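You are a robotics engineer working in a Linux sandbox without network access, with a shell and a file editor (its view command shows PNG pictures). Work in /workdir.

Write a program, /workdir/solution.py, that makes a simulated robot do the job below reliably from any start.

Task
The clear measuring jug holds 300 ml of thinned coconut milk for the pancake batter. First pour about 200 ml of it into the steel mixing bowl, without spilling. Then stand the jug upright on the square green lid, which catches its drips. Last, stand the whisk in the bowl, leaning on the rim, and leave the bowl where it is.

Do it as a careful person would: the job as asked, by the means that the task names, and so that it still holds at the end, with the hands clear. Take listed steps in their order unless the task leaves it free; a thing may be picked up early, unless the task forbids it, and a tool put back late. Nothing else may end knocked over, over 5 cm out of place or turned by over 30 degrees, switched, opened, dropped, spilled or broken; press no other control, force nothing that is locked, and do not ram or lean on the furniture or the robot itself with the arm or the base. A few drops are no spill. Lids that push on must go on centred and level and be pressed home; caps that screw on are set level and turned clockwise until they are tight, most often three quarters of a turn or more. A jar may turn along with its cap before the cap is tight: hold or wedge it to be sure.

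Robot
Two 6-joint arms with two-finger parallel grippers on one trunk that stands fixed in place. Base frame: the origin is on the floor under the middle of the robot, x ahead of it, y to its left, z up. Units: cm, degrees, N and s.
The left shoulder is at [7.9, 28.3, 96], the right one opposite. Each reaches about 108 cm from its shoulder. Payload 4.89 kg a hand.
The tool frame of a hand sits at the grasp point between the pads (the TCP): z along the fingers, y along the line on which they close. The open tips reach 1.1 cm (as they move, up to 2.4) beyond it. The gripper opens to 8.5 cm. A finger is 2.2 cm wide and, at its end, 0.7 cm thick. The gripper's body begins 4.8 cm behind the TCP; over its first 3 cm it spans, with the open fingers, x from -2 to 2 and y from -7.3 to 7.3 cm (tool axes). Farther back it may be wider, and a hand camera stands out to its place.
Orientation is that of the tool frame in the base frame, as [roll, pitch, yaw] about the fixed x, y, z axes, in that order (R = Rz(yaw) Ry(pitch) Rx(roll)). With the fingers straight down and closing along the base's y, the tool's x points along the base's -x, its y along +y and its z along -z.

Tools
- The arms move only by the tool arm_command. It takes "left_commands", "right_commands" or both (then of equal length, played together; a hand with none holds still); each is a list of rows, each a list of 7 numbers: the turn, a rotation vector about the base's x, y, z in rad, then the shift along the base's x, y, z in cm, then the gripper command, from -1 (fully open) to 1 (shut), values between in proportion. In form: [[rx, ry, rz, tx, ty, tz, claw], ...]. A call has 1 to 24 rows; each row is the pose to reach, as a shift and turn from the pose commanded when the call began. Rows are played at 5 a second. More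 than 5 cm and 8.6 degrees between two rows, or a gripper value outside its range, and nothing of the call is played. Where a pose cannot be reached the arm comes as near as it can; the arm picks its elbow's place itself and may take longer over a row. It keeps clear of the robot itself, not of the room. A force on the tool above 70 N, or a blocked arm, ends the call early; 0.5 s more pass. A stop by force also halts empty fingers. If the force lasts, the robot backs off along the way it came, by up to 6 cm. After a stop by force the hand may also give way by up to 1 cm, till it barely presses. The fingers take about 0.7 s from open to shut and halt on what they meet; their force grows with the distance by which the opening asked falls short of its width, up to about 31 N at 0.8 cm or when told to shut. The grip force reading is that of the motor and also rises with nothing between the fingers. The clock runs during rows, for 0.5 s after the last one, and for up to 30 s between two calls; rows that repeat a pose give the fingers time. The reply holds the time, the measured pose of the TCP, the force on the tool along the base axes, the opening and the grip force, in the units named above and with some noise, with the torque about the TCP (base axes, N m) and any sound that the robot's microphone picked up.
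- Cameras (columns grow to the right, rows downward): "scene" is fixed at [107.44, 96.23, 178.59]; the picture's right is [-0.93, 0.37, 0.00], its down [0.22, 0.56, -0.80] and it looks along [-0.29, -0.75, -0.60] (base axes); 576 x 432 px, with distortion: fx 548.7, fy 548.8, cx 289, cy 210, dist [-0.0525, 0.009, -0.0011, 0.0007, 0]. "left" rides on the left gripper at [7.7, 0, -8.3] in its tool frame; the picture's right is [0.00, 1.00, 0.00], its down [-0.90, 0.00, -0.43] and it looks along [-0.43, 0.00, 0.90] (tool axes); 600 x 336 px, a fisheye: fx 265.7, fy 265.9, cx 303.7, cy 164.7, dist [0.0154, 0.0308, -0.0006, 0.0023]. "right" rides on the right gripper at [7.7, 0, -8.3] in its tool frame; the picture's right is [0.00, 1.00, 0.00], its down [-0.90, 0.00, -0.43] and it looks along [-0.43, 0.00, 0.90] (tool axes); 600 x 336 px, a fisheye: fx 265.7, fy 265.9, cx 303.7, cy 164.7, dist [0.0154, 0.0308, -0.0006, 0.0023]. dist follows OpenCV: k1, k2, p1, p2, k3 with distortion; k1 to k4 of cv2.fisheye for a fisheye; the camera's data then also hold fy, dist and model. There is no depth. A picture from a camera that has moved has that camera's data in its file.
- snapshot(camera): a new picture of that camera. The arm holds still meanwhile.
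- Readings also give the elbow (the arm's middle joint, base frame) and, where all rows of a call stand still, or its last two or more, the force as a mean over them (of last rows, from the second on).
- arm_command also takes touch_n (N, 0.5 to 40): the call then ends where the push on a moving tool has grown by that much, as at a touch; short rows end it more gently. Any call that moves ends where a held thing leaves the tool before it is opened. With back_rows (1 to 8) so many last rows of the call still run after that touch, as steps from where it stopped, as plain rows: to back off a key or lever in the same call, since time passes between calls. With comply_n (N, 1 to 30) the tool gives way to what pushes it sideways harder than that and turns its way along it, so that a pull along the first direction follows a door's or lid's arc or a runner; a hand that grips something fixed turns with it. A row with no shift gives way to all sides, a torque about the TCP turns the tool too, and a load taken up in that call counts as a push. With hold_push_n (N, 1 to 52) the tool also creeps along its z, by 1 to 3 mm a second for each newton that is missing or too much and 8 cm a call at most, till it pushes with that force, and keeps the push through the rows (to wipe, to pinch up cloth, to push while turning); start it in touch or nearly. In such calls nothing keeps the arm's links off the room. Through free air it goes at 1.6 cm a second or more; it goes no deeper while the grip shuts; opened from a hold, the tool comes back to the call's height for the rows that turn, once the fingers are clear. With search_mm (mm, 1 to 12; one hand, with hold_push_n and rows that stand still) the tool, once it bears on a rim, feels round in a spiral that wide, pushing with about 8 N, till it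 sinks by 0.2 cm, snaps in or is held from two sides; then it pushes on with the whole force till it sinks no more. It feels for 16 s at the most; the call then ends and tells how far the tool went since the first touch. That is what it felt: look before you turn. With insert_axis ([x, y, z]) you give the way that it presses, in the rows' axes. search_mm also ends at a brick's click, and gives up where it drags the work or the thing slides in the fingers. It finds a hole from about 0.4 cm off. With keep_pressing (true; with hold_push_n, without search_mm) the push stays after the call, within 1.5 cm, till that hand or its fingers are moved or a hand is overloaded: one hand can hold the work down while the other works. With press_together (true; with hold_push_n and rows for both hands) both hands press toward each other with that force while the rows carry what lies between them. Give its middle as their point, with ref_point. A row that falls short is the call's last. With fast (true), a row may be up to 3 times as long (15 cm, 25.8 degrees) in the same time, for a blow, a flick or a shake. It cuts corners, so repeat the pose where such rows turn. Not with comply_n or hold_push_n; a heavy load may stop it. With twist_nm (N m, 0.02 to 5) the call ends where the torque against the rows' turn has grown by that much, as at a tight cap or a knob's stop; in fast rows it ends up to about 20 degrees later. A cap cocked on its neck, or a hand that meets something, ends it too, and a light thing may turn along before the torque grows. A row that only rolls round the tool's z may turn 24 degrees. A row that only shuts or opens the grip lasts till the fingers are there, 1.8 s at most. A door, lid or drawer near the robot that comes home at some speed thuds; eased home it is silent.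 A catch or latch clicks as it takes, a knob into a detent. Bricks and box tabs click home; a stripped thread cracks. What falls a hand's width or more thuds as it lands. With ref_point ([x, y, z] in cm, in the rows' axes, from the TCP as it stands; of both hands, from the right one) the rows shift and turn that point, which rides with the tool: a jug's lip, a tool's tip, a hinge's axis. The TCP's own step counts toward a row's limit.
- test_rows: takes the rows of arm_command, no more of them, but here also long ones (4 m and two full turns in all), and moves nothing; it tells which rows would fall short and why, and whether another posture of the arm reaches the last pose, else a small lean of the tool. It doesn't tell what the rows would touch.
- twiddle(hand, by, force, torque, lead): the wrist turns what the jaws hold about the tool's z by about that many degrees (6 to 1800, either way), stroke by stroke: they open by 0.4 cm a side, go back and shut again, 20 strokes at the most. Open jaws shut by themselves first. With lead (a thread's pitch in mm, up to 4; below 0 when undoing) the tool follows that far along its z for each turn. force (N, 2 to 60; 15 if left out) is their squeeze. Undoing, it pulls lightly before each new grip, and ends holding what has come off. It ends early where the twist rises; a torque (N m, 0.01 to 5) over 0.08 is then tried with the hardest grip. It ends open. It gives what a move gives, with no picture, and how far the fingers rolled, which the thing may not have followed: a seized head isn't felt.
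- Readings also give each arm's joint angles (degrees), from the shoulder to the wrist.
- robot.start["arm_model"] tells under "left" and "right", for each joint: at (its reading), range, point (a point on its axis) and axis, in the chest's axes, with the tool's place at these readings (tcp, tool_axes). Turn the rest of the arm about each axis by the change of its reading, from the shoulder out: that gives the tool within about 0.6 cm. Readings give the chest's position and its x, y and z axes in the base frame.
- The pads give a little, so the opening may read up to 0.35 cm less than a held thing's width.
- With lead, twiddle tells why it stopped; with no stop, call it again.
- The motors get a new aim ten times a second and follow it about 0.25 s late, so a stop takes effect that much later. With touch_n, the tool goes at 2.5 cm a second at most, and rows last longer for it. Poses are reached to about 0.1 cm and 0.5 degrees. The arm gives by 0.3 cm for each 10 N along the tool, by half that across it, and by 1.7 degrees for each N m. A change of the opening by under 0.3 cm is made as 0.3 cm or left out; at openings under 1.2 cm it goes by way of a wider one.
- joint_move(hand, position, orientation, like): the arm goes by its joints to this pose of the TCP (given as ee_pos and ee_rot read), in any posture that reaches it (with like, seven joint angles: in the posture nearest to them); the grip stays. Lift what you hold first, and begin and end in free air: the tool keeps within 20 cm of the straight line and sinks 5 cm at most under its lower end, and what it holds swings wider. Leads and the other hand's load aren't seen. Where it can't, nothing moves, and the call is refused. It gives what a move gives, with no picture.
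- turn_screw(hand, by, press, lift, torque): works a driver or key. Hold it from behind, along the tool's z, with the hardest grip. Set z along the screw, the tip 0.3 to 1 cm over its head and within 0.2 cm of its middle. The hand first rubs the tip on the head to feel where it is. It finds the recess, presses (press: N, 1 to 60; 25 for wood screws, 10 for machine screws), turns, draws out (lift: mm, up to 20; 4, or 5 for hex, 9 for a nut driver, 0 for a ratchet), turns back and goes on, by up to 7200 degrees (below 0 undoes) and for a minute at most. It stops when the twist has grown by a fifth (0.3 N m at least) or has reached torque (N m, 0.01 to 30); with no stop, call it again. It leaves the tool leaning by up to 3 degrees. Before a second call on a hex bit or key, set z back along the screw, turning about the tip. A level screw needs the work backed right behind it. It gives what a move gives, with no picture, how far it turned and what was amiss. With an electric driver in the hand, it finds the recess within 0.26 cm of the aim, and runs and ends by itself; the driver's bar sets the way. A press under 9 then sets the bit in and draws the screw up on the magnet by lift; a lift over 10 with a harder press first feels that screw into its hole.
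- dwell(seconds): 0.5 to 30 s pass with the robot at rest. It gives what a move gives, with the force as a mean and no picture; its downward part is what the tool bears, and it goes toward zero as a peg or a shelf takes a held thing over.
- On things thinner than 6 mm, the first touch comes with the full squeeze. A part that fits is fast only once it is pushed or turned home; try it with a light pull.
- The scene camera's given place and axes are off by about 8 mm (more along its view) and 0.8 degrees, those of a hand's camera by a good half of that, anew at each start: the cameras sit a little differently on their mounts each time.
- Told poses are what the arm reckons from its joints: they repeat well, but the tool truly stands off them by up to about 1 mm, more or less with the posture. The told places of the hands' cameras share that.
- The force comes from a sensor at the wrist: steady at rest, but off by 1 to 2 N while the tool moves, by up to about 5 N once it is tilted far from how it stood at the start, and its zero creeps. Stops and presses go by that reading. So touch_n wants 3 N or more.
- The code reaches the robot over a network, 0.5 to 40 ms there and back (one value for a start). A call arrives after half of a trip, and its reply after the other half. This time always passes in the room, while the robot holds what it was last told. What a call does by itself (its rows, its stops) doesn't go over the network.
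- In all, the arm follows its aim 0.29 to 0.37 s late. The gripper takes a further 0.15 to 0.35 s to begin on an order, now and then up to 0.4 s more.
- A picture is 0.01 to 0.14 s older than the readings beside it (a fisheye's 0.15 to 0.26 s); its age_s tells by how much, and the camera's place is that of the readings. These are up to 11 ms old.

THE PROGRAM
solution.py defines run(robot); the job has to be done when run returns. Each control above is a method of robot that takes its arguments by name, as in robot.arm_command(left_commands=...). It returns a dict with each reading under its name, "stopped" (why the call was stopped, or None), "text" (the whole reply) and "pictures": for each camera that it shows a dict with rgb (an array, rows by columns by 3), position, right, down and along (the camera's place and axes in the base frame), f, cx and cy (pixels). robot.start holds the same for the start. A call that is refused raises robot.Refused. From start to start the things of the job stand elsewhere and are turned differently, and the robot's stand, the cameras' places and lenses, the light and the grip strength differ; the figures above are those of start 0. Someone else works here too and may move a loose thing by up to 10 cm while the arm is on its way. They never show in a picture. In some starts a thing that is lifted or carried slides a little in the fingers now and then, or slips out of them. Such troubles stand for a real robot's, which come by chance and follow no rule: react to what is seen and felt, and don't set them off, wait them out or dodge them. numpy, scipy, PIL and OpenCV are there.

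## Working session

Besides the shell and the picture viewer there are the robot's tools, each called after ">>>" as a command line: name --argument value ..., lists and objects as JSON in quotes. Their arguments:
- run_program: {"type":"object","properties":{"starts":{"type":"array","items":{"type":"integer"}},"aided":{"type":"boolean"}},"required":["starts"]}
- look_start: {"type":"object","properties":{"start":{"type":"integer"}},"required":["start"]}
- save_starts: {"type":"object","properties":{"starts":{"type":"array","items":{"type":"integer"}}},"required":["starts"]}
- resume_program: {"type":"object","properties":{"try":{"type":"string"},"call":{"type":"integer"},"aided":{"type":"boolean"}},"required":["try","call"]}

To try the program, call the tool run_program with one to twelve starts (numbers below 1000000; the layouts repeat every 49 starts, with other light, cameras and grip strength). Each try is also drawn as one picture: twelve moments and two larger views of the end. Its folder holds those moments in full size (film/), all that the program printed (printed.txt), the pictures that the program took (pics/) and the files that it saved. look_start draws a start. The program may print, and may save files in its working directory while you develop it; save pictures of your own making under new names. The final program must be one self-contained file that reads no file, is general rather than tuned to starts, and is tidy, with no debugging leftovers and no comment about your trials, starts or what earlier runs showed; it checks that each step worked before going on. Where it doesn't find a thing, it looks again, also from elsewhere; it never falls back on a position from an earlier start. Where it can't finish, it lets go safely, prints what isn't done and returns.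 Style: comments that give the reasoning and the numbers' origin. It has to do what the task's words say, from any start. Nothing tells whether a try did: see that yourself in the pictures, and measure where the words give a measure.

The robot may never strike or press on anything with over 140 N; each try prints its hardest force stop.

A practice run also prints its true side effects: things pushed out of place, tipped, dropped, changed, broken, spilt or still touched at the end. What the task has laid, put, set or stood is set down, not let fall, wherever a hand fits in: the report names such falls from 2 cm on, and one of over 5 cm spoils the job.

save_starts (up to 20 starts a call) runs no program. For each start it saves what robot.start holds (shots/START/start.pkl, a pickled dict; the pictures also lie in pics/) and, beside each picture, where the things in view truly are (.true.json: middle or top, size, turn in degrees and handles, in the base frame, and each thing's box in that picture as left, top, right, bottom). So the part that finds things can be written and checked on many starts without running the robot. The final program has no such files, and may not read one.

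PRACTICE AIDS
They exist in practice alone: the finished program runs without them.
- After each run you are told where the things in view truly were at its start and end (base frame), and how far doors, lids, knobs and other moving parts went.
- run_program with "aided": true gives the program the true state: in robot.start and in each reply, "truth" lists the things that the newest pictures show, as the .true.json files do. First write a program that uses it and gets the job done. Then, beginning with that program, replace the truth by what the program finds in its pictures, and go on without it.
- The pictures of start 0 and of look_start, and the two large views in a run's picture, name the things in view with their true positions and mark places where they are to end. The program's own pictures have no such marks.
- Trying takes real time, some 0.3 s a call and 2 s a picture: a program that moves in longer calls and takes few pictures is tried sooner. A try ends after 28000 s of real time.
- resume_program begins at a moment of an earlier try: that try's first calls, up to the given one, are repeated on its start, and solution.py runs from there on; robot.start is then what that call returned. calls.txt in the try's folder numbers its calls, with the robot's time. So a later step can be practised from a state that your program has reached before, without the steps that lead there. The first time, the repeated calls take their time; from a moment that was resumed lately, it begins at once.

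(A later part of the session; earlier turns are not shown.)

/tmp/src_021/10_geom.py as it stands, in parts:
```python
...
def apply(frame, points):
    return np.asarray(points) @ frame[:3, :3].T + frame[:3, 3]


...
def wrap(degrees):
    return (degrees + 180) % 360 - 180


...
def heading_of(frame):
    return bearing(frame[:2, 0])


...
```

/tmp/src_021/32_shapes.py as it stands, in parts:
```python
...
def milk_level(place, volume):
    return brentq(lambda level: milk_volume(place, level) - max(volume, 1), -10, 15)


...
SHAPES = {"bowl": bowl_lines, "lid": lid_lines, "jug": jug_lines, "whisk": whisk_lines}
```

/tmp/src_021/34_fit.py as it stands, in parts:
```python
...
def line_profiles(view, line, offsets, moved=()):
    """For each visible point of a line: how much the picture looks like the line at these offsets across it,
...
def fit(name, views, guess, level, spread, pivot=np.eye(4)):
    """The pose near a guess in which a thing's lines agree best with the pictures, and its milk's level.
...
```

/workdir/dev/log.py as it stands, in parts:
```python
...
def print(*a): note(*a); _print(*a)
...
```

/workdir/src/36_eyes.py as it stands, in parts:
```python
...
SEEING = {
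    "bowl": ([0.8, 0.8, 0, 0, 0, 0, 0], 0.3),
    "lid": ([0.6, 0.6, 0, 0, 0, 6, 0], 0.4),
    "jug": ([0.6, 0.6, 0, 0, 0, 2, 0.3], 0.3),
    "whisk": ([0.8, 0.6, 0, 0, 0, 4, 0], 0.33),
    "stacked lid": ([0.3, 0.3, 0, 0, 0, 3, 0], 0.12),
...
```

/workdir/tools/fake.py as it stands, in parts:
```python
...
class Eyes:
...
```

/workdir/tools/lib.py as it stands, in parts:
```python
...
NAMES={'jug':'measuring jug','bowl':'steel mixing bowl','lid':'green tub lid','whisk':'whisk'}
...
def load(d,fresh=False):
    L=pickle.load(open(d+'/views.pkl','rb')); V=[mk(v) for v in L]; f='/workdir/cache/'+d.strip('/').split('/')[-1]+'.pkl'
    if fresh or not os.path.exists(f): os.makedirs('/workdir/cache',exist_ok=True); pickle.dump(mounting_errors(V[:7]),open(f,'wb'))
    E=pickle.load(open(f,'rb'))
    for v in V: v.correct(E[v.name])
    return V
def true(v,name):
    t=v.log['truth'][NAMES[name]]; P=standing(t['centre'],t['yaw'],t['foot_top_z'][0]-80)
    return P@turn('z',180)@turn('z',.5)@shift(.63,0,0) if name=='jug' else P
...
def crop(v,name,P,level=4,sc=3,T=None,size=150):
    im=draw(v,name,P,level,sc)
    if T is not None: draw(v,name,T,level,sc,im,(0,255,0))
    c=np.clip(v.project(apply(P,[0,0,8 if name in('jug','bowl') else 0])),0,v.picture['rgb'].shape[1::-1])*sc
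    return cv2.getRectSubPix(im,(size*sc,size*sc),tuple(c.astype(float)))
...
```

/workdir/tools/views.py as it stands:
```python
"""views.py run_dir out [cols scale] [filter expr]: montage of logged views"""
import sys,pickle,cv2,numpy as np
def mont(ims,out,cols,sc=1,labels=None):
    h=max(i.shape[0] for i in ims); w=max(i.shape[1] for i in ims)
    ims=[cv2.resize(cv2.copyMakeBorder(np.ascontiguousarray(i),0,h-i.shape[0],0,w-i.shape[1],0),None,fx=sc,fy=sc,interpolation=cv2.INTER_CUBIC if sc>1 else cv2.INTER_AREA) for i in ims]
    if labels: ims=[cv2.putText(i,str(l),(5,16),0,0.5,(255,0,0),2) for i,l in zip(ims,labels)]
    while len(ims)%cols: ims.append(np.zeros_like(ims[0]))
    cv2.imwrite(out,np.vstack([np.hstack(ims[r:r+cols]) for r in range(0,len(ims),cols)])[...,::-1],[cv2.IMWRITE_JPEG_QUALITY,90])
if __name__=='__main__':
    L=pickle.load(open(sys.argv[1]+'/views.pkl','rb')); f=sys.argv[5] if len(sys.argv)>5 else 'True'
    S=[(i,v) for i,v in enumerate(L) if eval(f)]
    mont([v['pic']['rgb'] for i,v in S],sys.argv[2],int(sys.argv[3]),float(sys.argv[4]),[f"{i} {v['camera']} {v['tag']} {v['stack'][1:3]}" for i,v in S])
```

```bash
cd /workdir && cat src/50_job.py
```

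```text
# ---------------------------------------------------------------- the job

# Where the left camera stands, what it looks at, and which way is down in its picture; the right one
# mirrors this. The three survey views differ in slant and roll, which is what shows a camera's errors.
SURVEY = [((56, 22, 126), (74, 20), 0), ((72, 40, 120), (78, 20), -65), ((68, 2, 120), (78, 24), 60)]
LOOKOUT = ((36, 60, 126), (74, 4), -55)
# The opening to come with, and the least and most that it may read round the jug's wall or the whisk's handle.
GRASPS = {"jug": (2.5, 0.2, 1.1), "whisk": (4.5, 1.5, 2.4)}
# The things as upright cylinders along their own x: where, radius, height.
BULK = {"bowl": [(0, BOWL_RIM, BOWL_HEIGHT)], "lid": [(0, 7.0, 1.1)],
        "jug": [(0, 6.7, 12.6), (-8, 1.5, 10.7), (7.5, 1.2, 12.6)],
        "whisk": [(-12, 2, 2.5), (-7, 2, 2.5), (-2, 2, 3), (4, 2.5, 5), (11, 3.5, 5.4)]}
READING_TILTS = (42, 36, 30)  # short of where the full jug begins to run, so it can be read right over the bowl


def same_place(name, a, b):
    turned = abs(wrap(heading_of(a) - heading_of(b))) if name in GRASPS else 0
    return apart(a, b) < 1.5 and turned < 12


class Job:
    def __init__(self, robot):
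        self.arms = [Arm(robot, side) for side in ("left", "right")]
        self.eyes = Eyes(robot)
        self.place = {}  # where each thing last stood or lay
        self.held = self.hold = self.first_grip = None
        self.milk = TOLD_MILK  # what the jug holds now
        self.full = None  # what it held at first

    # ------------------------------------------------------------ looking

    def aim_camera(self, arm, eye, target, down):
        mirror = np.array([1, 1 if arm.side == "left" else -1, 1])
        arm.travel(viewing(eye * mirror, np.r_[target, COUNTER] * mirror, down * mirror[1]), self.obstacles())

    def park(self, arm):
        self.aim_camera(arm, *LOOKOUT)
        arm.open_to(WIDEST)

    def use(self, arm):
        """Only one arm at a time is over the counter; the other watches from the side."""
        self.park(self.other(arm))

    def other(self, arm):
        return self.arms[arm is self.arms[0]]

    def look(self, arm):
        arm.rest()  # a picture is up to 0.26 s old, and the arm must have stood still by then
        return self.eyes.view(arm.side, arm.reading("gripper_width"))

    def look_from_all_sides(self, arm):
        other = self.other(arm)
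        return [self.look(arm), self.eyes.view(other.side, other.reading("gripper_width")), self.eyes.view("scene")]

    def kind(self, name, guess):
        """How a thing has to be looked for, given where it may be."""
        partner = {"jug": "lid", "lid": "jug"}.get(name)
        if partner in self.place and apart(guess, self.place[partner]) < LID_HALF + JUG_INSIDE:
            return "stacked " + name
        return "leaning whisk" if name == "whisk" and tilt_of(guess) > 20 else name

    def see(self, name, views, guess):
        return self.eyes.see(self.kind(name, guess), views, guess, self.milk)

    def search(self, name, views):
        """The sighting of a thing wherever it is, or None."""
        guesses = self.eyes.guesses(name, views, self.milk)
        last = self.place.get(name)
        if name == "whisk" and last is not None and apart(last, self.place["bowl"]) < 1.5 * BOWL_RIM:
            turns = sorted(HEADINGS, key=abs)
            guesses = [leaning(self.place["bowl"], heading_of(last) + angle) for angle in turns] + guesses
        sighting = next(filter(None, (self.see(name, views, guess) for guess in guesses)), None)
        if name == "jug" and sighting:
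            return self.see(name, views, facing(views, sighting))
        return sighting

    def survey(self):
        """Find all four things from both hands' stations; what isn't found is looked for from further spots."""
        missing = list(BULK)
        for aside in ([0, 0, 0], [5, -6, -3], [-4, 8, 3]):
            views = []
            for arm in self.arms[::-1]:
                self.use(arm)
                for eye, target, down in SURVEY:
                    self.aim_camera(arm, np.add(eye, aside), np.add(target, aside[:2]), down)
                    views.append(self.look(arm))
            views.append(self.eyes.view("scene"))
            if not self.eyes.errors:
                self.eyes.calibrate(views)
            for name in missing[:]:
                if sighting := self.search(name, views):
                    missing.remove(name)
                    self.place[name] = sighting.place
                    if name == "jug" and self.full is None:
                        # A millimetre of level is 9 ml, so the stated amount stands unless it is clearly not so.
                        seen = milk_volume(sighting.place, sighting.level)
                        self.full = self.milk = TOLD_MILK if abs(seen - TOLD_MILK) < 15 else seen
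            if not missing:
                return
        raise Lost("could not find the " + " or the ".join(missing))

    def glance(self, name, views):
        """Where a thing is now, given that it was last seen near by; or None."""
        last = self.place[name]
        sighting = self.see(name, views, last)
        if self.kind(name, last) == name:
            # A thing that was moved may still overlap its old outline, so a better place is always looked for.
            rival = self.see(name, views, self.eyes.guesses(name, views, self.milk, last)[0])
            if rival and (not sighting or rival.score > sighting.score + 0.06):
                sighting = rival
        return sighting and sighting.place

    def confirm(self, arm, *names):
        """Check with an empty hand that things are in their places; if in doubt, survey the counter again."""
        views = self.look_from_all_sides(arm)
        seen = {name: self.glance(name, views) for name in names}
        if all(now is not None and same_place(name, now, self.place[name]) for name, now in seen.items()):
            self.place.update(seen)
        else:
            self.survey()

    def obstacles(self, *without):
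        """The things on the counter as upright cylinders."""
        tops = [(apply(place, [x, 0, height]), radius) for name, place in self.place.items()
                if name not in without and name != self.held for x, radius, height in BULK[name]]
        return [(top[0], top[1], radius, top[2] - COUNTER) for top, radius in tops]

    # ------------------------------------------------------------ taking, carrying and setting down

    def holds(self, grips):
        return [Hold(arm, *grip) for arm in self.arms for grip in grips]

    @property
    def carried(self):
        return self.hold.arm.aim @ np.linalg.inv(self.hold.grip)

    def gripping(self, arm, name):
        _, least, most = GRASPS[name]
        return least < arm.reading("gripper_width") < most

    def take(self, name, taking):
        """Take a thing up. Returns False if a close look shows that it has been moved."""
        hold, arm, planned = taking.hold, taking.hold.arm, self.place[name]

        def come_near():
            self.use(arm)
            arm.open_to(GRASPS[name][0])
            arm.travel(self.place[name] @ hold.grip @ shift(0, 0, -BACK), self.obstacles())

        come_near()
        self.confirm(arm, name)
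        if not same_place(name, planned, self.place[name]):
            return False
        come_near()
        overhead, above, there, back = hold.visits(self.place[name][None], []).paths[0] @ hold.grip
        met = arm.move(there, cm=0.5, touch_n=8)
        if not met:
            arm.open_to(0)
        if met or not self.gripping(arm, name):
            arm.open_to(GRASPS[name][0])
            arm.move(back, cm=2)
            raise Trouble(f"the fingers missed the {name}")
        self.held, self.hold, self.first_grip = name, Hold(arm, hold.grip), hold.grip
        arm.move(above, cm=1.5)
        if not self.check_grip():
            raise Trouble(f"the {name} does not sit well in the fingers")
        arm.move(overhead, cm=3)
        return True

    def feel_grip(self):
        self.hold.arm.rest()
        if not self.gripping(self.hold.arm, self.held):
            raise Trouble(f"the {self.held} slipped out of the fingers")

    def see_grip(self, kind, volumes):
        """Measure how the jug sits in the fingers now; it may have slid down. Returns the sighting, or None."""
        arm = self.hold.arm
        self.feel_grip()
        views = [self.look(arm)]
        sighting = best_of(self.eyes.see(kind, views, self.carried @ shift(0, 0, -slide), volume, arm.aim)
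                           for slide in (0, 1.5) for volume in volumes)
        if sighting:
            self.hold.grip = np.linalg.inv(sighting.place) @ arm.aim
        return sighting

    def check_grip(self):
        """Whether the thing sits well in the fingers.

        Of the whisk the hand's camera only sees the handle. It may droop, but what it is set on turns it back.
        """
        if self.held == "whisk":
            self.feel_grip()
            return True
        return self.see_grip("held jug", [self.milk]) is not None and not self.jug_has_slid()

    def jug_has_slid(self):
        """By more than half of the pads' 4 cm."""
        return self.hold.grip[2, 3] - self.first_grip[2, 3] > 2

    def approach(self, options, aside=0.0):
        """Carry the thing over the best goal that there is a way to, or so far short of it. Returns the goal."""
        arm, obstacles = self.hold.arm, self.obstacles()
        rise = 4.0 if self.held == "whisk" else 0.0  # the whisk's ends may swing over the jug on its lid
        for overhead, goal in options.ranked()[:40]:
            beside = shift(*(aside * unit((goal - goal @ self.hold.grip)[:3, 3] * [1, 1, 0]))) @ overhead
            stop = beside if arm.model.room(beside @ self.hold.grip, obstacles) > ENOUGH else overhead
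            way = self.hold.way(self.carried, stop, rise * (apart(self.carried, stop) > 3), obstacles)
            if way:
                arm.move(*way, cm=3.5, degrees=7)
                return goal
        raise Trouble(f"the {arm.side} arm cannot take the {self.held} there")

    def come_over(self, name, options, aside=0.0):
        """Carry the thing over the bowl or the lid, following that if it has been moved. Returns the goal."""
        for _ in range(3):
            self.approach(options(), aside)
            last, now = self.place[name], self.glance(name, self.look_from_all_sides(self.hold.arm))
            if now is None:
                break
            self.place[name] = now
            if same_place(name, last, now):
                return self.approach(options())
        raise Trouble(f"the {name} is not where it was")

    def lower(self, goal):
        """Bring the thing down on its place, let go and draw back."""
        arm, name = self.hold.arm, self.held
        arm.move(shift(0, 0, 4) @ goal @ self.hold.grip, cm=3)
        self.check_grip()
        tool = goal @ self.hold.grip
        arm.move(shift(0, 0, 1.2) @ tool, cm=1.5)
        # The jug goes on until it is felt to stand. The bowl is too light to be felt before it gives way.
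        arm.move(shift(0, 0, -1.2 if name == "jug" else 0.3) @ tool, cm=0.25, touch_n=4)
        self.place[name] = goal
        self.held = self.hold = None
        arm.open_to(GRASPS[name][0])
        arm.move(arm.aim @ shift(0, 0, -BACK), cm=2)

    def let_go(self):
        """After trouble: put back what is still in the fingers."""
        if not self.held:
            return
        arm, place = self.hold.arm, self.place[self.held]
        arm.rest()
        if not self.gripping(arm, self.held):
            self.place[self.held] = standing(self.carried[:2, 3], heading_of(self.carried))
            self.held = self.hold = None
        elif apart(self.carried, place) < 5:
            self.lower(place)
        else:
            turns = HEADINGS if self.held == "jug" else np.zeros(1)
            places = np.array([place @ turn("z", angle) for angle in turns])
            self.lower(self.approach(self.hold.visits(places, self.obstacles(), abs(turns) / 10)))

    def stopover(self, holds, onward):
        stops = stopovers(self.place["jug"], [self.place[n] for n in ("bowl", "lid", "whisk")], self.obstacles("jug"))
        return relays(holds, stops, self.place["jug"], onward, self.obstacles("jug"))

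    def stand_by_the_way(self, options):
        arm = self.hold.arm
        self.lower(self.approach(options))
        self.confirm(arm, "jug")

    def fetch_jug(self, onward):
        """Take the jug in a hold with which it can go on; if it stands badly for that, first stand it better."""
        wanted = min(ENOUGH, max(later.room.max() for later in onward()))
        for _ in range(6):
            jug, obstacles = self.place["jug"], self.obstacles("jug")
            taking, _ = best_taking(onward(), jug, obstacles)
            if taking.room[0] >= max(wanted, LEAST):
                if self.take("jug", taking):
                    return
                continue
            holds = [hold for hold in self.holds(CARRYING_GRIPS) if hold.visits(jug[None], obstacles).room[0] > LEAST]
            if not holds:
                break
            taking, later = best_taking(self.stopover(holds, onward()), jug, obstacles)
            if taking.score[0] < HOPELESS:
                break
            if self.take("jug", taking):
                self.stand_by_the_way(later)
                wanted = LEAST
        raise Trouble("neither arm can take the jug there")

    # ------------------------------------------------------------ pouring

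    def onto_lid(self, hold):
        return hold.visits(all_round(self.place["lid"], LID_SEAT), self.obstacles("jug", "lid"))

    def pouring(self, holds):
        """The options for pouring, if possible only those from which the lid can be reached as well."""
        def pours():
            return [hold.pours(self.place["bowl"], self.place["jug"], self.obstacles("jug")) for hold in holds]

        through = [option.before(self.onto_lid(option.hold)) for option in pours()]
        return through if max(option.room.max() for option in through) > (LEAST if self.held else 0.5) else pours()

    def tip(self, spot, tilt, degrees=4.0):
        """Tip the jug about its lip to this tilt, by so many degrees a row."""
        now = tilt_of(self.carried)
        tilts = np.linspace(now, tilt, int(abs(tilt - now) / 4) + 2)[1:]
        self.hold.arm.move(*[spot @ tipped(t) @ self.hold.grip for t in tilts], cm=2, degrees=degrees)

    def read_milk(self, spot, expected):
        """Measure what is in the jug. Tipped, it shows that best: the surface's edges move a millimetre for 3 ml.

        If the milk doesn't stand out clearly, another tilt puts something else behind it.
        """
        sightings = []
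        for tilt in READING_TILTS:
            self.tip(spot, tilt)
            sightings.append(self.see_grip("tipped jug", [expected - 25, expected, expected + 25]))
            best = best_of(sightings)
            if best and best.score > 0.42:
                break
        if not best:
            raise Trouble("the milk in the jug cannot be seen")
        return milk_volume(best.place, best.level)

    def pour(self):
        """Pour in portions, measuring what is left after each, since what is too much can't be taken back."""
        self.fetch_jug(lambda: self.pouring(self.holds(POURING_GRIPS)))
        spot = self.come_over("bowl", lambda: self.pouring([self.hold])[0])
        arm = self.hold.arm
        arm.move(spot @ tipped(30) @ self.hold.grip, cm=2)
        try:
            milk = self.read_milk(spot, self.milk)
            if self.milk < self.full:  # after an interruption
                self.milk = milk
            keep, lag = self.full - TO_POUR, 0.0  # lag: how much further than reckoned the jug has to be tipped
            for _ in range(8):
                if self.has_poured():
                    return
                if self.jug_has_slid():
                    raise Trouble("the jug is sliding out of the fingers")
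                # A degree of tilt is 13 ml, and the tilt may be off by 4 degrees at first and by 1 later:
                # so 70 ml are held back, then about 20. The last step is made large enough for the milk to run.
                aim = keep + max(0.4 * (self.milk - keep) - 10, -3)
                tilt = min(tilt_leaving(aim) + lag, STEEPEST)
                self.tip(spot, min(tilt_leaving(self.milk) + lag, tilt) - 5)
                self.milk = aim
                self.tip(spot, tilt, degrees=0.7)
                arm.rest(4)  # until the stream has thinned to a trickle
                tool = arm.aim
                self.milk = self.read_milk(spot, aim)
                # The new look at the grip may tell another tilt for that pour; the lower one errs toward too little.
                lag = min(tilt, tilt_of(tool @ np.linalg.inv(self.hold.grip))) - tilt_leaving(self.milk)
        finally:
            self.tip(spot, 30)
            arm.move(shift(0, 0, 4) @ arm.aim)

    def has_poured(self):
        """Less than 8 ml more can't be poured on purpose: that is little over half a degree of tilt."""
        return self.full is not None and self.full - self.milk > TO_POUR - 8

    # ------------------------------------------------------------ the jug and the whisk

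    def stand_jug(self):
        def onward():
            return [self.onto_lid(hold) for hold in self.holds(CARRYING_GRIPS)]

        if self.held and self.onto_lid(self.hold).room.max() < LEAST:
            self.stand_by_the_way(self.stopover([self.hold], onward())[0])
        if not self.held:
            self.fetch_jug(onward)
        arm = self.hold.arm
        # From straight above the milk would hide the lid, so the last look at it is from 9 cm beside.
        self.lower(self.come_over("lid", lambda: self.onto_lid(self.hold), aside=9))
        self.confirm(arm, "jug", "lid")

    def jug_is_on_lid(self):
        """Within 1.2 cm of the middle the foot is borne all round, and the lid's low rim tilts it by 3 degrees."""
        jug = self.place["jug"]
        return self.held != "jug" and apart(jug, self.place["lid"]) < 1.2 and tilt_of(jug) < 7

    def into_bowl(self, hold):
        return hold.visits(np.array([leaning(self.place["bowl"], heading) for heading in HEADINGS]),
                           self.obstacles("bowl", "whisk"))

    def stand_whisk(self):
        taking, _ = best_taking([self.into_bowl(hold) for hold in self.holds(WHISK_GRIPS)],
                                self.place["whisk"], self.obstacles("whisk"))
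        if taking.room[0] < LEAST:
            raise Trouble("neither arm can take the whisk to the bowl")
        if self.take("whisk", taking):
            self.lower(self.come_over("bowl", lambda: self.into_bowl(self.hold)))
            self.confirm(taking.hold.arm, "bowl", "whisk")

    def whisk_is_in_bowl(self):
        whisk = self.place["whisk"]
        balloon = whisk @ shift(11, 0, WHISK_RADIUS)
        return self.held != "whisk" and apart(balloon, self.place["bowl"]) < 6 and tilt_of(whisk) > 25

    # ------------------------------------------------------------ all in order

    def undone(self):
        """The steps that remain, going by what was last seen."""
        steps = [("pouring 200 ml into the bowl", self.has_poured, self.pour),
                 ("standing the jug on the lid", self.jug_is_on_lid, self.stand_jug),
                 ("standing the whisk in the bowl", self.whisk_is_in_bowl, self.stand_whisk)]
        return [(text, step) for text, done, step in steps if len(self.place) < len(BULK) or not done()]

    def work(self):
        """Do the next step until none is left. After trouble, put things back, find them anew and go on."""
        in_order = False
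        for _ in range(14):
            try:
                if not in_order:
                    self.let_go()
                    self.survey()
                    in_order = True
                if not self.undone():
                    return
                _, step = self.undone()[0]
                step()
            except Trouble as trouble:
                print(f"Trouble: {trouble}.")
                in_order = False
                if isinstance(trouble, Lost):
                    return

    def withdraw(self):
        self.let_go()
        for arm in sorted(self.arms, key=lambda arm: -arm.aim[0, 3]):  # first the one that is further out
            self.park(arm)


def run(robot):
    job = Job(robot)
    job.work()
    try:
        job.withdraw()
    except Trouble as trouble:
        print(f"Trouble: {trouble}.")
    undone = [text for text, _ in job.undone()]
    print("Not done: " + "; ".join(undone) + "." if undone else f"Done, with {job.full - job.milk:.0f} ml poured.")
```

```bash
cd /workdir && cat dev/log.py dev/shove.py && cat tools/lib.py && ls runs/026 runs/026/* | head -40; ls tools v | head -80
```

```text
# ---- development logging (not part of the final program)
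import pickle, inspect, time
NAMES={'jug':'measuring jug','bowl':'steel mixing bowl','lid':'green tub lid','whisk':'whisk'}
np.set_printoptions(precision=2,suppress=True,linewidth=200)
LOG=[]; KNOWN={}; SEES=[]; LINES=[]
_print=print
def note(*a): LINES.append(' '.join(map(str,a)))
def print(*a): note(*a); _print(*a)
class Spy:
    def __init__(s,robot): s.r=robot; s.start=robot.start; s.Refused=robot.Refused; s.last=robot.start; s.n=0
    def __getattr__(s,k):
        def call(**kw):
            s.last=r=getattr(s.r,k)(**kw); s.n+=1
            if r['stopped']: note('   stop',s.n,r['stopped'][:70],r['left_wrist_force'],r['right_wrist_force'])
            if k=='snapshot' and 'truth' in r:
                t=r['truth']; t=t['things'] if isinstance(t,dict) else t
                for x in t:
                    if x['name'] in KNOWN and x['name'] in (NAMES['bowl'],NAMES['lid']) and np.linalg.norm(np.subtract(x['centre'],KNOWN[x['name']]['centre']))>.4: print('   MOVED',x['name'],KNOWN[x['name']]['centre'],x['centre'])
                    KNOWN[x['name']]=x
            return r
        return call
_view=Eyes.view
def view(s,camera,opening=None):
    v=_view(s,camera,opening); v.i=len(LOG)
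    LOG.append(dict(camera=camera,pic=v.picture,opening=opening,truth=dict(KNOWN),tag='',call=s.robot.n,stack=[f.function for f in inspect.stack(0)[1:7]])); return v
Eyes.view=view
def off(name,P):
    if NAMES[name] not in KNOWN: return f'{P[:3,3]} h{heading_of(P):.0f} t{tilt_of(P):.1f}'
    t=KNOWN[NAMES[name]]; c=apply(P,{'jug':[-.63,0,6.25],'whisk':[0,0,2.7],'bowl':[0,0,5.7],'lid':[0,0,.55]}[name]); a=wrap(heading_of(P)-t['yaw']-181*(name=='jug'))
    a=0 if name=='bowl' else (a+45)%90-45 if name=='lid' else a
    return f"err {c-t['centre']} h{a:+.0f} tilt {tilt_of(P):.1f}/{t['tilt']}"
_see=Eyes.see; _fit=fit
def fit(*a):
    global LASTFIT; LASTFIT=_fit(*a); return LASTFIT
def see(s,kind,views,guess,milk,tool=None):
    r=_see(s,kind,views,guess,milk,tool); f=LASTFIT; n=kind.split()[-1]
    SEES.append(dict(kind=kind,views=[v.i for v in views],guess=guess,milk=milk,tool=tool,fit=tuple(f),call=s.robot.n))
    if tool is None: note(f"  {s.robot.n} see {kind} v{views[0].i}+{len(views)} {f.score:.2f}{'' if r else ' NO'} {off(n,f.place)}"+(f' {milk_volume(f.place,f.level):.0f}ml' if n=='jug' else ''))
    return r
Eyes.see=see
_grip=Job.see_grip
def see_grip(s,kind,volumes):
    k=len(SEES); before=s.carried; r=_grip(s,kind,volumes)
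    f=max((Sighting(*x['fit']) for x in SEES[k:]),key=lambda f:f.score)
    note(f"  {s.eyes.robot.n} {kind} v{SEES[-1]['views'][0]} {f.score:.2f} {off('jug',f.place)} was {tilt_of(before):.1f} slid {s.hold.grip[2,3]-s.first_grip[2,3]:.1f} w{s.hold.arm.reading('gripper_width')} {milk_volume(f.place,f.level):.0f}ml exp {np.median(volumes):.0f} F {s.hold.arm.reading('wrist_force')}")
    return r
Job.see_grip=see_grip
_tip=Job.tip
def tip(s,spot,tilt,degrees=4.):
    if degrees<1: note(f'  pour at {tilt:.1f}')
    return _tip(s,spot,tilt,degrees)
Job.tip=tip
_init=Job.__init__
def init(s,robot):
    global JOB; JOB=s; _init(s,robot)
Job.__init__=init
_run=run
def run(robot):
    spy=Spy(robot); t0=time.process_time()
    try: _run(spy)
    finally:
        print('time',spy.last.get('time'),'cpu',round(time.process_time()-t0),'calls',spy.n); pickle.dump(LOG,open('views.pkl','wb')); pickle.dump(SEES,open('sees.pkl','wb')); open('log.txt','w').write('\n'.join(LINES)+'\n')

# the belief about a thing is falsified once just before the arm goes there, as if it had been moved
SHOVED=set()
def shove(s,name,tag):
    if tag in SHOVED: return
    SHOVED.add(tag); rng=np.random.default_rng([int(abs(s.eyes.robot.start['left_ee_pos'][0])*100),len(SHOVED),7])
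    a=rng.uniform(0,6.28); d=rng.choice([2,3,5,7,10]); P=s.place[name]
    s.place[name]=shift(d*np.cos(a),d*np.sin(a),0)@P@turn('z',rng.uniform(-15,15)); note('SHOVE',name,d,round(np.degrees(a)))
_fetch,_over,_whisk=Job.fetch_jug,Job.come_over,Job.stand_whisk
def fetch(s,onward): shove(s,'jug','a'); return _fetch(s,onward)
def over(s,name,*a,**k): shove(s,name,name+s.held); return _over(s,name,*a,**k)
def whisk(s): shove(s,'whisk','d'); return _whisk(s)
Job.fetch_jug,Job.come_over,Job.stand_whisk=fetch,over,whisk
import sys,pickle,glob,time,os; sys.path+=['/workdir/dev','/workdir/tools']
from views import mont
DEBUG={}
for f in sorted(glob.glob('/workdir/src/[0-3]*.py')): exec(compile(open(f).read(),f,'exec'))
np.set_printoptions(precision=2,suppress=True,linewidth=200)
NAMES={'jug':'measuring jug','bowl':'steel mixing bowl','lid':'green tub lid','whisk':'whisk'}
def mk(v):
    w=View(v['camera'],v['pic'],v['opening']); w.log=v; return w
def load(d,fresh=False):
    L=pickle.load(open(d+'/views.pkl','rb')); V=[mk(v) for v in L]; f='/workdir/cache/'+d.strip('/').split('/')[-1]+'.pkl'
    if fresh or not os.path.exists(f): os.makedirs('/workdir/cache',exist_ok=True); pickle.dump(mounting_errors(V[:7]),open(f,'wb'))
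    E=pickle.load(open(f,'rb'))
    for v in V: v.correct(E[v.name])
    return V
def true(v,name):
    t=v.log['truth'][NAMES[name]]; P=standing(t['centre'],t['yaw'],t['foot_top_z'][0]-80)
    return P@turn('z',180)@turn('z',.5)@shift(.63,0,0) if name=='jug' else P
RUNS=sorted(glob.glob('/workdir/runs/017_*'))

def draw(v,name,place,level=0,sc=1,im=None,col=(255,0,0)):
    if im is None: im=cv2.resize((255*(v.picture['rgb']/255)**.8).astype(np.uint8),None,fx=sc,fy=sc,interpolation=cv2.INTER_CUBIC)
    for l in SHAPES[name](place,v.camera[:3,3],level):
        for p in v.project(l.points)[np.broadcast_to(l.shown,len(l.points))]:
            if np.abs(p).max()<2000: cv2.circle(im,tuple(np.round((p+.5)*sc-.5).astype(int)),0 if sc==1 else 1,col,-1)
    return im
def err(P,T,name):
    d=np.linalg.inv(T)@P; a=heading_of(d); a=0 if name=='bowl' else (a+45)%90-45 if name=='lid' else a
    return np.r_[d[:3,3] if name in('jug','whisk') else (P-T)[:3,3],a]
def crop(v,name,P,level=4,sc=3,T=None,size=150):
    im=draw(v,name,P,level,sc)
    if T is not None: draw(v,name,T,level,sc,im,(0,255,0))
    c=np.clip(v.project(apply(P,[0,0,8 if name in('jug','bowl') else 0])),0,v.picture['rgb'].shape[1::-1])*sc
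    return cv2.getRectSubPix(im,(size*sc,size*sc),tuple(c.astype(float)))
def held_views(V,name='jug'): return [(i,v) for i,v in enumerate(V) if 'held' in v.log and v.log['held'][0]==name]
def tool_of(v): return v.told@np.linalg.inv(MOUNT)
tools:
fake.py
held.py
lib.py
mont.py
plan.py
reach.py
tab.py
views.py

v:
a.jpg
b.jpg
hands.jpg
jugs.jpg
m0.jpg
m1.jpg
m12.jpg
m24.jpg
m36.jpg
m48.jpg
w1.jpgls: cannot access 'runs/026': No such file or directory
ls: cannot access 'runs/026/*': No such file or directory
```

```bash
cd /workdir && ls runs | tail -30; cat runs/026*/log.txt runs/02[0134]*/log.txt | grep " see " | awk '{k=$3; i=4; if($3=="stacked"||$3=="leaning"){k=$3" "$4; i=5}; split($i,a,"+"); print k, a[2], $(i+1), ($(i+2)=="NO"?"NO":"ok")}' | sort | python3 -c "
import sys,collections,numpy as np
D=collections.defaultdict(list)
for l in sys.stdin:
    p=l.split(); D[(' '.join(p[:-3]),p[-3],p[-1])].append(float(p[-2]))
for k,v in sorted(D.items()): print(k,len(v),np.round(np.percentile(v,[0,2,10,50,90,100]),2))
"
```

```text
021_start50
021_start55
021_start61
021_start62
021_start66
021_start71
021_start76
021_start80
021_start84
021_start87
021_start90
021_start97
023_start90
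024_start55
024_start57
024_start59
024_start64
024_start68
024_start71
024_start73
024_start97
025_start0
026_start52
026_start56
026_start58
026_start63
026_start69
026_start74
026_start78
026_start82
('bowl', '3', 'NO') 4 [0.12 0.12 0.13 0.17 0.2  0.21]
('bowl', '3', 'ok') 98 [0.46 0.5  0.52 0.68 0.83 0.89]
('bowl', '7', 'ok') 65 [0.62 0.65 0.66 0.71 0.84 0.87]
('jug', '3', 'NO') 10 [0.01 0.01 0.01 0.03 0.23 0.29]
('jug', '3', 'ok') 70 [0.35 0.37 0.42 0.48 0.53 0.57]
('jug', '7', 'NO') 6 [0.22 0.22 0.22 0.23 0.29 0.29]
('jug', '7', 'ok') 110 [0.3  0.31 0.4  0.51 0.58 0.59]
('leaning whisk', '3', 'ok') 10 [0.27 0.28 0.31 0.36 0.42 0.45]
('lid', '3', 'NO') 5 [-0.03 -0.03 -0.02  0.    0.22  0.31]
('lid', '3', 'ok') 35 [0.71 0.71 0.86 0.95 1.11 1.13]
('lid', '7', 'NO') 1 [0.4 0.4 0.4 0.4 0.4 0.4]
('lid', '7', 'ok') 55 [0.42 0.42 0.44 1.05 1.11 1.15]
('stacked jug', '3', 'NO') 1 [0.28 0.28 0.28 0.28 0.28 0.28]
('stacked jug', '3', 'ok') 11 [0.51 0.51 0.52 0.54 0.6  0.64]
('stacked jug', '7', 'NO') 3 [0.25 0.25 0.25 0.27 0.29 0.29]
('stacked jug', '7', 'ok') 20 [0.32 0.32 0.33 0.6  0.63 0.68]
('stacked lid', '3', 'ok') 12 [0.3  0.3  0.31 0.36 0.41 0.52]
('stacked lid', '7', 'ok') 10 [0.31 0.31 0.33 0.38 0.56 0.57]
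('whisk', '3', 'NO') 9 [0.05 0.06 0.12 0.3  0.31 0.32]
('whisk', '3', 'ok') 33 [0.34 0.35 0.38 0.44 0.48 0.51]
('whisk', '7', 'ok') 65 [0.39 0.39 0.44 0.5  0.54 0.56]
```

```bash
cd /workdir && grep -n -A2 -E " see (stacked )?jug v[0-9]+\+7 0\.(2|3[0-9])" runs/026*/log.txt runs/02[0134]*/log.txt | cut -c1-150 | head -90; grep -E "see stacked jug.*\+3.*NO" -B3 -A3 runs/02*/log.txt | cut -c1-170
```

```text
runs/026_start58/log.txt:53:  200 see jug v52+7 0.39 err [-0.25  0.14 -0.75] h-4 tilt 0.0/0 126ml
runs/026_start58/log.txt-54-  200 see whisk v52+7 0.54 err [ 0.07 -0.07  0.  ] h+2 tilt 0.0/0
runs/026_start58/log.txt-55-Trouble: neither arm can take the jug there.
--
runs/026_start58/log.txt:106:  425 see jug v115+7 0.39 err [-0.27  0.13 -0.75] h-3 tilt 0.0/0 123ml
runs/026_start58/log.txt:107:  425 see jug v115+7 0.39 err [-0.27  0.14 -0.75] h-4 tilt 0.0/0 124ml
runs/026_start58/log.txt-108-  425 see whisk v115+7 0.53 err [ 0.07 -0.06  0.  ] h+2 tilt 0.0/0
runs/026_start58/log.txt-109-Trouble: neither arm can take the jug there.
--
runs/024_start68/log.txt:25:  112 see jug v19+7 0.28 NO err [-0.05  0.14 -0.05] h+2 tilt 0.0/0 61ml
runs/024_start68/log.txt:26:  112 see jug v19+7 0.23 NO err [ 0.11  0.3  -0.05] h-60 tilt 0.0/0 64ml
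runs/024_start68/log.txt:27:  112 see jug v19+7 0.23 NO err [ 1.1  -0.18 -0.05] h-177 tilt 0.0/0 65ml
runs/024_start68/log.txt-28-  112 see whisk v19+7 0.52 err [ 0.25 -0.08  0.  ] h+3 tilt 0.0/0
runs/024_start68/log.txt:29:  137 see jug v26+7 0.31 err [ 0.07  0.09 -0.05] h+2 tilt 0.0/0 103ml
runs/024_start68/log.txt:30:  137 see jug v26+7 0.31 err [ 0.09  0.09 -0.05] h+1 tilt 0.0/0 107ml
runs/024_start68/log.txt-31-  145 see jug v33+3 0.22 NO err [ 0.01 -0.17 -0.05] h+0 tilt 0.0/0 48ml
runs/024_start68/log.txt-32-  145 see jug v33+3 0.22 NO err [ 0.02 -0.18 -0.05] h+0 tilt 0.0/0 43ml
--
runs/024_start68/log.txt:35:  170 see jug v36+7 0.29 NO err [-0.04  0.16 -0.05] h+2 tilt 0.0/0 51ml
runs/024_start68/log.txt:36:  170 see jug v36+7 0.22 NO err [ 0.06  0.28 -0.05] h-55 tilt 0.0/0 61ml
runs/024_start68/log.txt:37:  170 see jug v36+7 0.23 NO err [ 1.07 -0.16 -0.05] h-177 tilt 0.0/0 63ml
runs/024_start68/log.txt-38-  170 see whisk v36+7 0.54 err [ 0.02 -0.17  0.  ] h+1 tilt 0.0/0
runs/024_start68/log.txt:39:  195 see jug v43+7 0.30 err [ 0.26  0.09 -0.05] h+0 tilt 0.0/0 107ml
runs/024_start68/log.txt:40:  195 see jug v43+7 0.30 err [ 0.27  0.09 -0.05] h+0 tilt 0.0/0 107ml
runs/024_start68/log.txt-41-  205 held jug v50 0.48 err [ 0.02 -0.06  0.09] h+1 tilt 0.5/1 was 0.0 slid -0.2 w0.55 96ml exp 94 F [0.6, 0.8, -0.6]
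runs/024_start68/log.txt-42-  211 see lid v51+3 0.90 err [0.04 0.   0.05] h-0 tilt 0.0/0
--
runs/024_start68/log.txt:50:  249 see stacked jug v58+7 0.27 NO err [ 0.31  0.4  -0.31] h-41 tilt 0.7/0 99ml
runs/024_start68/log.txt:51:  249 see stacked jug v58+7 0.29 NO err [ 0.67  0.48 -0.35] h-80 tilt 0.6/0 101ml
runs/024_start68/log.txt:52:  249 see stacked jug v58+7 0.25 NO err [ 0.93 -0.7  -0.34] h+130 tilt 0.7/0 99ml
runs/024_start68/log.txt-53-  249 see whisk v58+7 0.52 err [-0.02 -0.18  0.  ] h+1 tilt 0.0/0
runs/024_start68/log.txt:54:  274 see stacked jug v65+7 0.33 err [ 0.12  0.15 -0.15] h+1 tilt 0.3/0 100ml
runs/024_start68/log.txt:55:  274 see stacked jug v65+7 0.33 err [ 0.13  0.17 -0.08] h+2 tilt 0.2/0 97ml
runs/024_start68/log.txt-56-  281 see whisk v72+3 0.45 err [ 0.06 -0.16  0.  ] h+2 tilt 0.0/0
runs/024_start68/log.txt-57-  281 see whisk v72+3 0.39 err [ 0.12 -1.03  0.  ] h+2 tilt 0.0/0
--
runs/024_start68/log.txt:62:  313 see stacked jug v75+7 0.32 err [ 0.03  0.01 -0.27] h+3 tilt 0.5/0 98ml
runs/024_start68/log.txt:63:  313 see stacked jug v75+7 0.32 err [ 0.06  0.03 -0.2 ] h+3 tilt 0.6/0 95ml
runs/024_start68/log.txt-64-  313 see whisk v75+7 0.51 err [ 0.22 -0.03  0.  ] h+3 tilt 0.0/0
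runs/024_start68/log.txt-65-  320 see whisk v82+3 0.47 err [ 0.04 -0.11  0.  ] h+2 tilt 0.0/0
runs/024_start68/log.txt-  211 see lid v51+3 0.90 err [0.05 0.   0.05] h+0 tilt 0.0/0
runs/024_start68/log.txt-  216 held jug v54 0.50 err [-0.05  0.01 -0.12] h+0 tilt 0.6/1 was 0.0 slid -0.1 w0.55 106ml exp 94 F [0.3, 0.0, -0.5]
runs/024_start68/log.txt-   stop 218 stopped in row 8 (right hand): the force on the tool changed by as muc [0.4, 0.2, -1.4] [0.7, 0.0, 0.7]
runs/024_start68/log.txt:  224 see stacked jug v55+3 0.28 NO err [ 0.04  0.01 -0.12] h+1 tilt 1.7/0 100ml
runs/024_start68/log.txt-  224 see stacked lid v55+3 0.52 err [-0.13  0.01  0.05] h-1 tilt 0.0/0
runs/024_start68/log.txt-  249 see bowl v58+7 0.70 err [-0.1  -0.09  0.  ] h+0 tilt 0.0/0
runs/024_start68/log.txt-  249 see stacked lid v58+7 0.56 err [-0.01  0.02  0.05] h-1 tilt 0.0/0
```

```bash
cd /workdir && cat > tools/resee.py <<'EOF'
exec(open('/workdir/tools/lib.py').read())
def parts(name,views,f):
    out=[]
    for k in range(len(SHAPES[name](f.place,views[0].camera[:3,3],f.level))):
        m=np.concatenate([line_profiles(v,SHAPES[name](f.place,v.camera[:3,3],f.level)[k],np.linspace(-.9,.9,61))[0][:,30] for v in views])
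        out.append(m.mean() if len(m) else np.nan)
    return np.array(out)
def terr(v,name,P):
    if NAMES[name] not in v.log['truth']: return np.nan,np.nan
    t=v.log['truth'][NAMES[name]]; c=apply(P,{'jug':[-.63,0,6.25],'whisk':[0,0,2.7],'bowl':[0,0,5.7],'lid':[0,0,.55]}[name]); a=wrap(heading_of(P)-t['yaw']-181*(name=='jug'))
    return np.linalg.norm(c-t['centre']),(0 if name=='bowl' else (a+45)%90-45 if name=='lid' else a)
if __name__=='__main__':
  R=[]
  for d in sys.argv[2:]:
    if not os.path.exists(d+'/sees.pkl'): continue
    V=load(d); S=pickle.load(open(d+'/sees.pkl','rb')); E=Eyes(None)
    for s in S:
        if s['tool'] is not None: continue
        views=[V[i] for i in s['views']]; n=s['kind'].split()[-1]
        f=fit(n,views,s['guess'],milk_level(s['guess'],s['milk']),SEEING[s['kind']][0])
        R.append((d,s['kind'],s['views'],f.score,*terr(views[-1],n,f.place),s['milk'],parts(n,views,f),f.place))
  pickle.dump(R,open(sys.argv[1],'wb'))
EOF
ls -d runs/02[01346]* > /tmp/all; (OMP_NUM_THREADS=1 python3 tools/resee.py /tmp/r1.pkl $(sed -n '1~2p' /tmp/all) & OMP_NUM_THREADS=1 python3 tools/resee.py /tmp/r2.pkl $(sed -n '2~2p' /tmp/all); wait); python3 - <<'EOF'
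import pickle,numpy as np,collections
np.set_printoptions(precision=2,suppress=True,linewidth=200)
R=pickle.load(open('/tmp/r1.pkl','rb'))+pickle.load(open('/tmp/r2.pkl','rb'))
D=collections.defaultdict(list)
for r in R: D[r[1],len(r[2]),bool(r[4]<1.3 and abs(r[5])<10)].append(r)
for k,v in sorted(D.items()):
    print(k,len(v),np.percentile([r[3] for r in v],[0,5,50,95,100]))
    if 'whisk' in k[0] or 'jug' in k[0]:
        P=np.array([r[7] for r in v]); print('    min',np.nanmin(P,0)); print('    med',np.nanmedian(P,0))
EOF
```

```text
bash:  6592 Killed                     OMP_NUM_THREADS=1 python3 tools/resee.py /tmp/r2.pkl $(sed -n '2~2p' /tmp/all)
Traceback (most recent call last):
  File "<stdin>", line 3, in <module>
FileNotFoundError: [Errno 2] No such file or directory: '/tmp/r2.pkl'
```

```bash
cd /workdir && free -m; sed -i 's/^    V=load(d); S=/    V=views=None; import gc; gc.collect(); V=load(d); S=/; s/^        R.append(/        [v.slopes.cache_clear() for v in V[:views[0].log and s["views"][0]]]; R.append(/' tools/resee.py && OMP_NUM_THREADS=1 python3 tools/resee.py /tmp/r2.pkl $(sed -n '2~2p' /tmp/all); cat > tools/rsum.py <<'EOF'
import pickle,numpy as np,collections,sys
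np.set_printoptions(precision=2,suppress=True,linewidth=200)
R=sum((pickle.load(open(f,'rb')) for f in sys.argv[1:]),[])
D=collections.defaultdict(list)
for r in R: D[r[1],len(r[2]),bool(r[4]<1.3 and abs(r[5])<10)].append(r)
for k,v in sorted(D.items()):
    print(k,len(v),np.percentile([r[3] for r in v],[0,5,50,95,100]))
    if 'whisk' in k[0] or 'jug' in k[0]:
        P=np.array([r[7] for r in v]); print('    min',np.nanmin(P,0)); print('    med',np.nanmedian(P,0))
EOF
python3 tools/rsum.py /tmp/r1.pkl /tmp/r2.pkl
```

```text
               total        used        free      shared  buff/cache   available
Mem:            3984         320        3555          13         329        3664
Swap:              0           0           0
('bowl', 3, False) 4 [0.12 0.12 0.17 0.21 0.21]
('bowl', 3, True) 182 [0.46 0.52 0.67 0.85 0.89]
('bowl', 7, True) 86 [0.52 0.66 0.72 0.86 0.87]
('jug', 3, False) 31 [0.01 0.01 0.42 0.5  0.52]
    min [-0.03 -0.11 -0.49 -0.57 -0.29 -0.27 -0.33 -0.18 -0.36 -0.24 -0.17 -0.02 -0.03]
    med [ 0.3   0.14 -0.01  0.02 -0.03  0.01  0.01  0.03  0.01  0.05  0.06  0.97  0.85]
('jug', 3, True) 119 [0.22 0.38 0.49 0.56 0.57]
    min [ 0.23 -0.09 -0.45 -0.4  -0.02 -0.28 -0.35 -0.62 -0.47 -0.21 -0.18  0.08  0.1 ]
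    med [ 0.36  0.26  0.14  0.12  0.16  0.11 -0.    0.07  0.3   0.24  0.19  0.99  0.96]
('jug', 7, False) 15 [0.22 0.23 0.5  0.51 0.51]
    min [ 0.3   0.03 -0.07 -0.07 -0.01 -0.12 -0.02  0.02 -0.05 -0.1  -0.17  0.06 -0.01]
    med [ 0.31  0.08  0.03  0.43  0.22 -0.04  0.39  0.4   0.17  0.11  0.09  1.03  0.9 ]
('jug', 7, True) 129 [0.28 0.39 0.54 0.58 0.6 ]
    min [ 0.31  0.02 -0.2  -0.25  0.06 -0.15 -0.27 -0.24  0.05 -0.13 -0.18  0.01 -0.03]
    med [0.46 0.25 0.21 0.19 0.23 0.15 0.06 0.16 0.32 0.38 0.2  1.   0.78]
('leaning whisk', 3, False) 2 [0.32 0.32 0.34 0.35 0.35]
    min [ 0.53  0.57  0.5   0.55  0.12  0.03  0.15  0.05  0.15 -0.07]
    med [0.56 0.64 0.5  0.59 0.16 0.08 0.16 0.12 0.4  0.1 ]
('leaning whisk', 3, True) 22 [0.27 0.31 0.37 0.47 0.47]
    min [ 0.34  0.41  0.38  0.32  0.12  0.08 -0.    0.07 -0.28 -0.6 ]
    med [0.54 0.64 0.58 0.52 0.26 0.23 0.22 0.28 0.16 0.02]
('leaning whisk', 7, True) 1 [0.43 0.43 0.43 0.43 0.43]
    min [ 0.71  0.77  0.65  0.74  0.33  0.27  0.28  0.33  0.14 -0.14]
    med [ 0.71  0.77  0.65  0.74  0.33  0.27  0.28  0.33  0.14 -0.14]
('lid', 3, False) 5 [-0.03 -0.02 -0.    0.27  0.31]
('lid', 3, True) 63 [0.71 0.74 0.9  1.12 1.13]
('lid', 7, False) 23 [0.4  0.42 0.44 0.46 0.46]
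('lid', 7, True) 48 [0.93 0.94 1.09 1.13 1.17]
('stacked jug', 3, True) 26 [0.28 0.46 0.54 0.6  0.64]
    min [ 0.28 -0.04 -0.29 -0.08 -0.02 -0.16 -0.17 -0.14  0.01 -0.22  0.06  0.04  0.79]
    med [0.38 0.24 0.17 0.2  0.2  0.12 0.06 0.07 0.35 0.34 0.36 0.93 1.3 ]
('stacked jug', 7, False) 6 [0.25 0.26 0.41 0.6  0.61]
    min [ 0.35  0.02 -0.12 -0.07 -0.23 -0.13  0.   -0.07 -0.01 -0.07 -0.04  0.05  0.82]
    med [ 0.41  0.09 -0.08  0.03 -0.02  0.12  0.16  0.16  0.05  0.05  0.13  0.48  1.09]
('stacked jug', 7, True) 28 [0.32 0.32 0.61 0.66 0.68]
    min [ 0.36  0.13 -0.08 -0.14  0.07 -0.21 -0.11  0.03  0.08  0.28  0.11  0.04  0.78]
    med [0.45 0.33 0.19 0.07 0.21 0.13 0.06 0.24 0.42 0.42 0.19 0.93 1.35]
('stacked lid', 3, True) 26 [0.26 0.29 0.36 0.41 0.52]
('stacked lid', 7, True) 16 [0.31 0.33 0.38 0.56 0.57]
('whisk', 3, False) 8 [0.05 0.08 0.22 0.33 0.34]
    min [ 0.05 -0.01  0.03  0.07 -0.04 -0.05 -0.02  0.01 -0.62 -0.5 ]
    med [ 0.38  0.28  0.35  0.42  0.12  0.13  0.17  0.12 -0.01 -0.07]
('whisk', 3, True) 64 [0.19 0.29 0.42 0.5  0.51]
    min [ 0.37  0.12  0.22  0.36  0.03 -0.05 -0.29 -0.19 -0.47 -0.36]
    med [0.62 0.73 0.57 0.66 0.33 0.21 0.2  0.29 0.12 0.01]
('whisk', 7, True) 85 [0.39 0.41 0.49 0.54 0.56]
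    min [ 0.47  0.58  0.54  0.44  0.28  0.12  0.13  0.19 -0.2  -0.14]
    med [0.75 0.88 0.78 0.71 0.46 0.24 0.22 0.37 0.18 0.21]
```

```bash
cd /workdir && sed -n 1,30p runs/024_start68/log.txt | cut -c1-150; cat > /tmp/a.py <<'EOF'
exec(open('/workdir/tools/lib.py').read())
V=load('runs/024_start68')
T=true(V[25],'jug'); L=milk_level(T,100)
ims=[]
for i in [19,20,21,22,23,24,25,33]:
    v=V[i]; ims.append(crop(v,'jug',T,L,sc=2,size=160))
cv2.imwrite('v/a.jpg',np.vstack([np.hstack(ims[:4]),np.hstack(ims[4:])])[...,::-1])
EOF
python3 /tmp/a.py
```

```text
  24 see bowl v0+7 0.73 err [-0.05 -0.07  0.  ] h+0 tilt 0.0/0
  24 see lid v0+7 1.06 err [ 0.02 -0.02  0.05] h-0 tilt 0.0/0
  24 see jug v0+7 0.51 err [ 0.06  0.05 -0.05] h+1 tilt 0.0/0 305ml
  24 see jug v0+7 0.51 err [ 0.07  0.03 -0.05] h+1 tilt 0.0/0 305ml
  24 see whisk v0+7 0.51 err [ 0.23 -0.08  0.  ] h+3 tilt 0.0/0
  30 see jug v7+3 0.49 err [ 0.08 -0.02 -0.05] h+1 tilt 0.0/0 296ml
  30 see jug v7+3 0.49 err [ 0.08 -0.03 -0.05] h+1 tilt 0.0/0 296ml
  37 held jug v10 0.58 err [-0.12  0.05  0.24] h+1 tilt 0.8/0 was 0.0 slid -0.2 w0.47 299ml exp 300 F [0.1, 0.5, -5.3]
  43 see bowl v11+3 0.67 err [-0.11 -0.06  0.  ] h+0 tilt 0.0/0
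  43 see bowl v11+3 0.67 err [-0.11 -0.06  0.  ] h+0 tilt 0.0/0
  49 tipped jug v14 0.52 err [-0.07  0.11  0.34] h+0 tilt 43.5/42 was 42.0 slid -0.6 w0.47 291ml exp 300 F [-0.6, 0.2, -3.7]
  pour at 60.9
  56 tipped jug v15 0.51 err [-0.15  0.02  0.33] h+1 tilt 41.3/41 was 42.0 slid -0.4 w0.47 195ml exp 170 F [-0.6, 1.0, -3.1]
  pour at 64.9
  63 tipped jug v16 0.54 err [ 0.03  0.19 -0.39] h-2 tilt 42.8/44 was 42.0 slid 0.4 w0.36 115ml exp 128 F [-0.3, 0.6, -2.4]
  pour at 66.2
  70 tipped jug v17 0.57 err [-0.16  0.03 -0.2 ] h-4 tilt 43.9/44 was 42.0 slid 0.2 w0.36 94ml exp 100 F [-0.2, 1.4, -2.6]
LEFT BY READING 94.4 full 300
Trouble: the left arm stopped: out of reach.
Trouble: the left arm stopped: out of reach.
  82 held jug v18 0.32 err [0.3  0.17 0.21] h-5 tilt 2.3/2 was 0.0 slid 0.2 w0.32 100ml exp 94 F [-0.6, 0.6, -1.7]
   stop 84 stopped in row 7 (left hand): the force on the tool changed by as much [0.2, -0.1, -0.7] [1.5, 3.1, -0.4]
  112 see bowl v19+7 0.72 err [-0.09 -0.1   0.  ] h+0 tilt 0.0/0
  112 see lid v19+7 1.06 err [ 0.02 -0.02  0.05] h-0 tilt 0.0/0
  112 see jug v19+7 0.28 NO err [-0.05  0.14 -0.05] h+2 tilt 0.0/0 61ml
  112 see jug v19+7 0.23 NO err [ 0.11  0.3  -0.05] h-60 tilt 0.0/0 64ml
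  112 see jug v19+7 0.23 NO err [ 1.1  -0.18 -0.05] h-177 tilt 0.0/0 65ml
  112 see whisk v19+7 0.52 err [ 0.25 -0.08  0.  ] h+3 tilt 0.0/0
  137 see jug v26+7 0.31 err [ 0.07  0.09 -0.05] h+2 tilt 0.0/0 103ml
  137 see jug v26+7 0.31 err [ 0.09  0.09 -0.05] h+1 tilt 0.0/0 107ml
```

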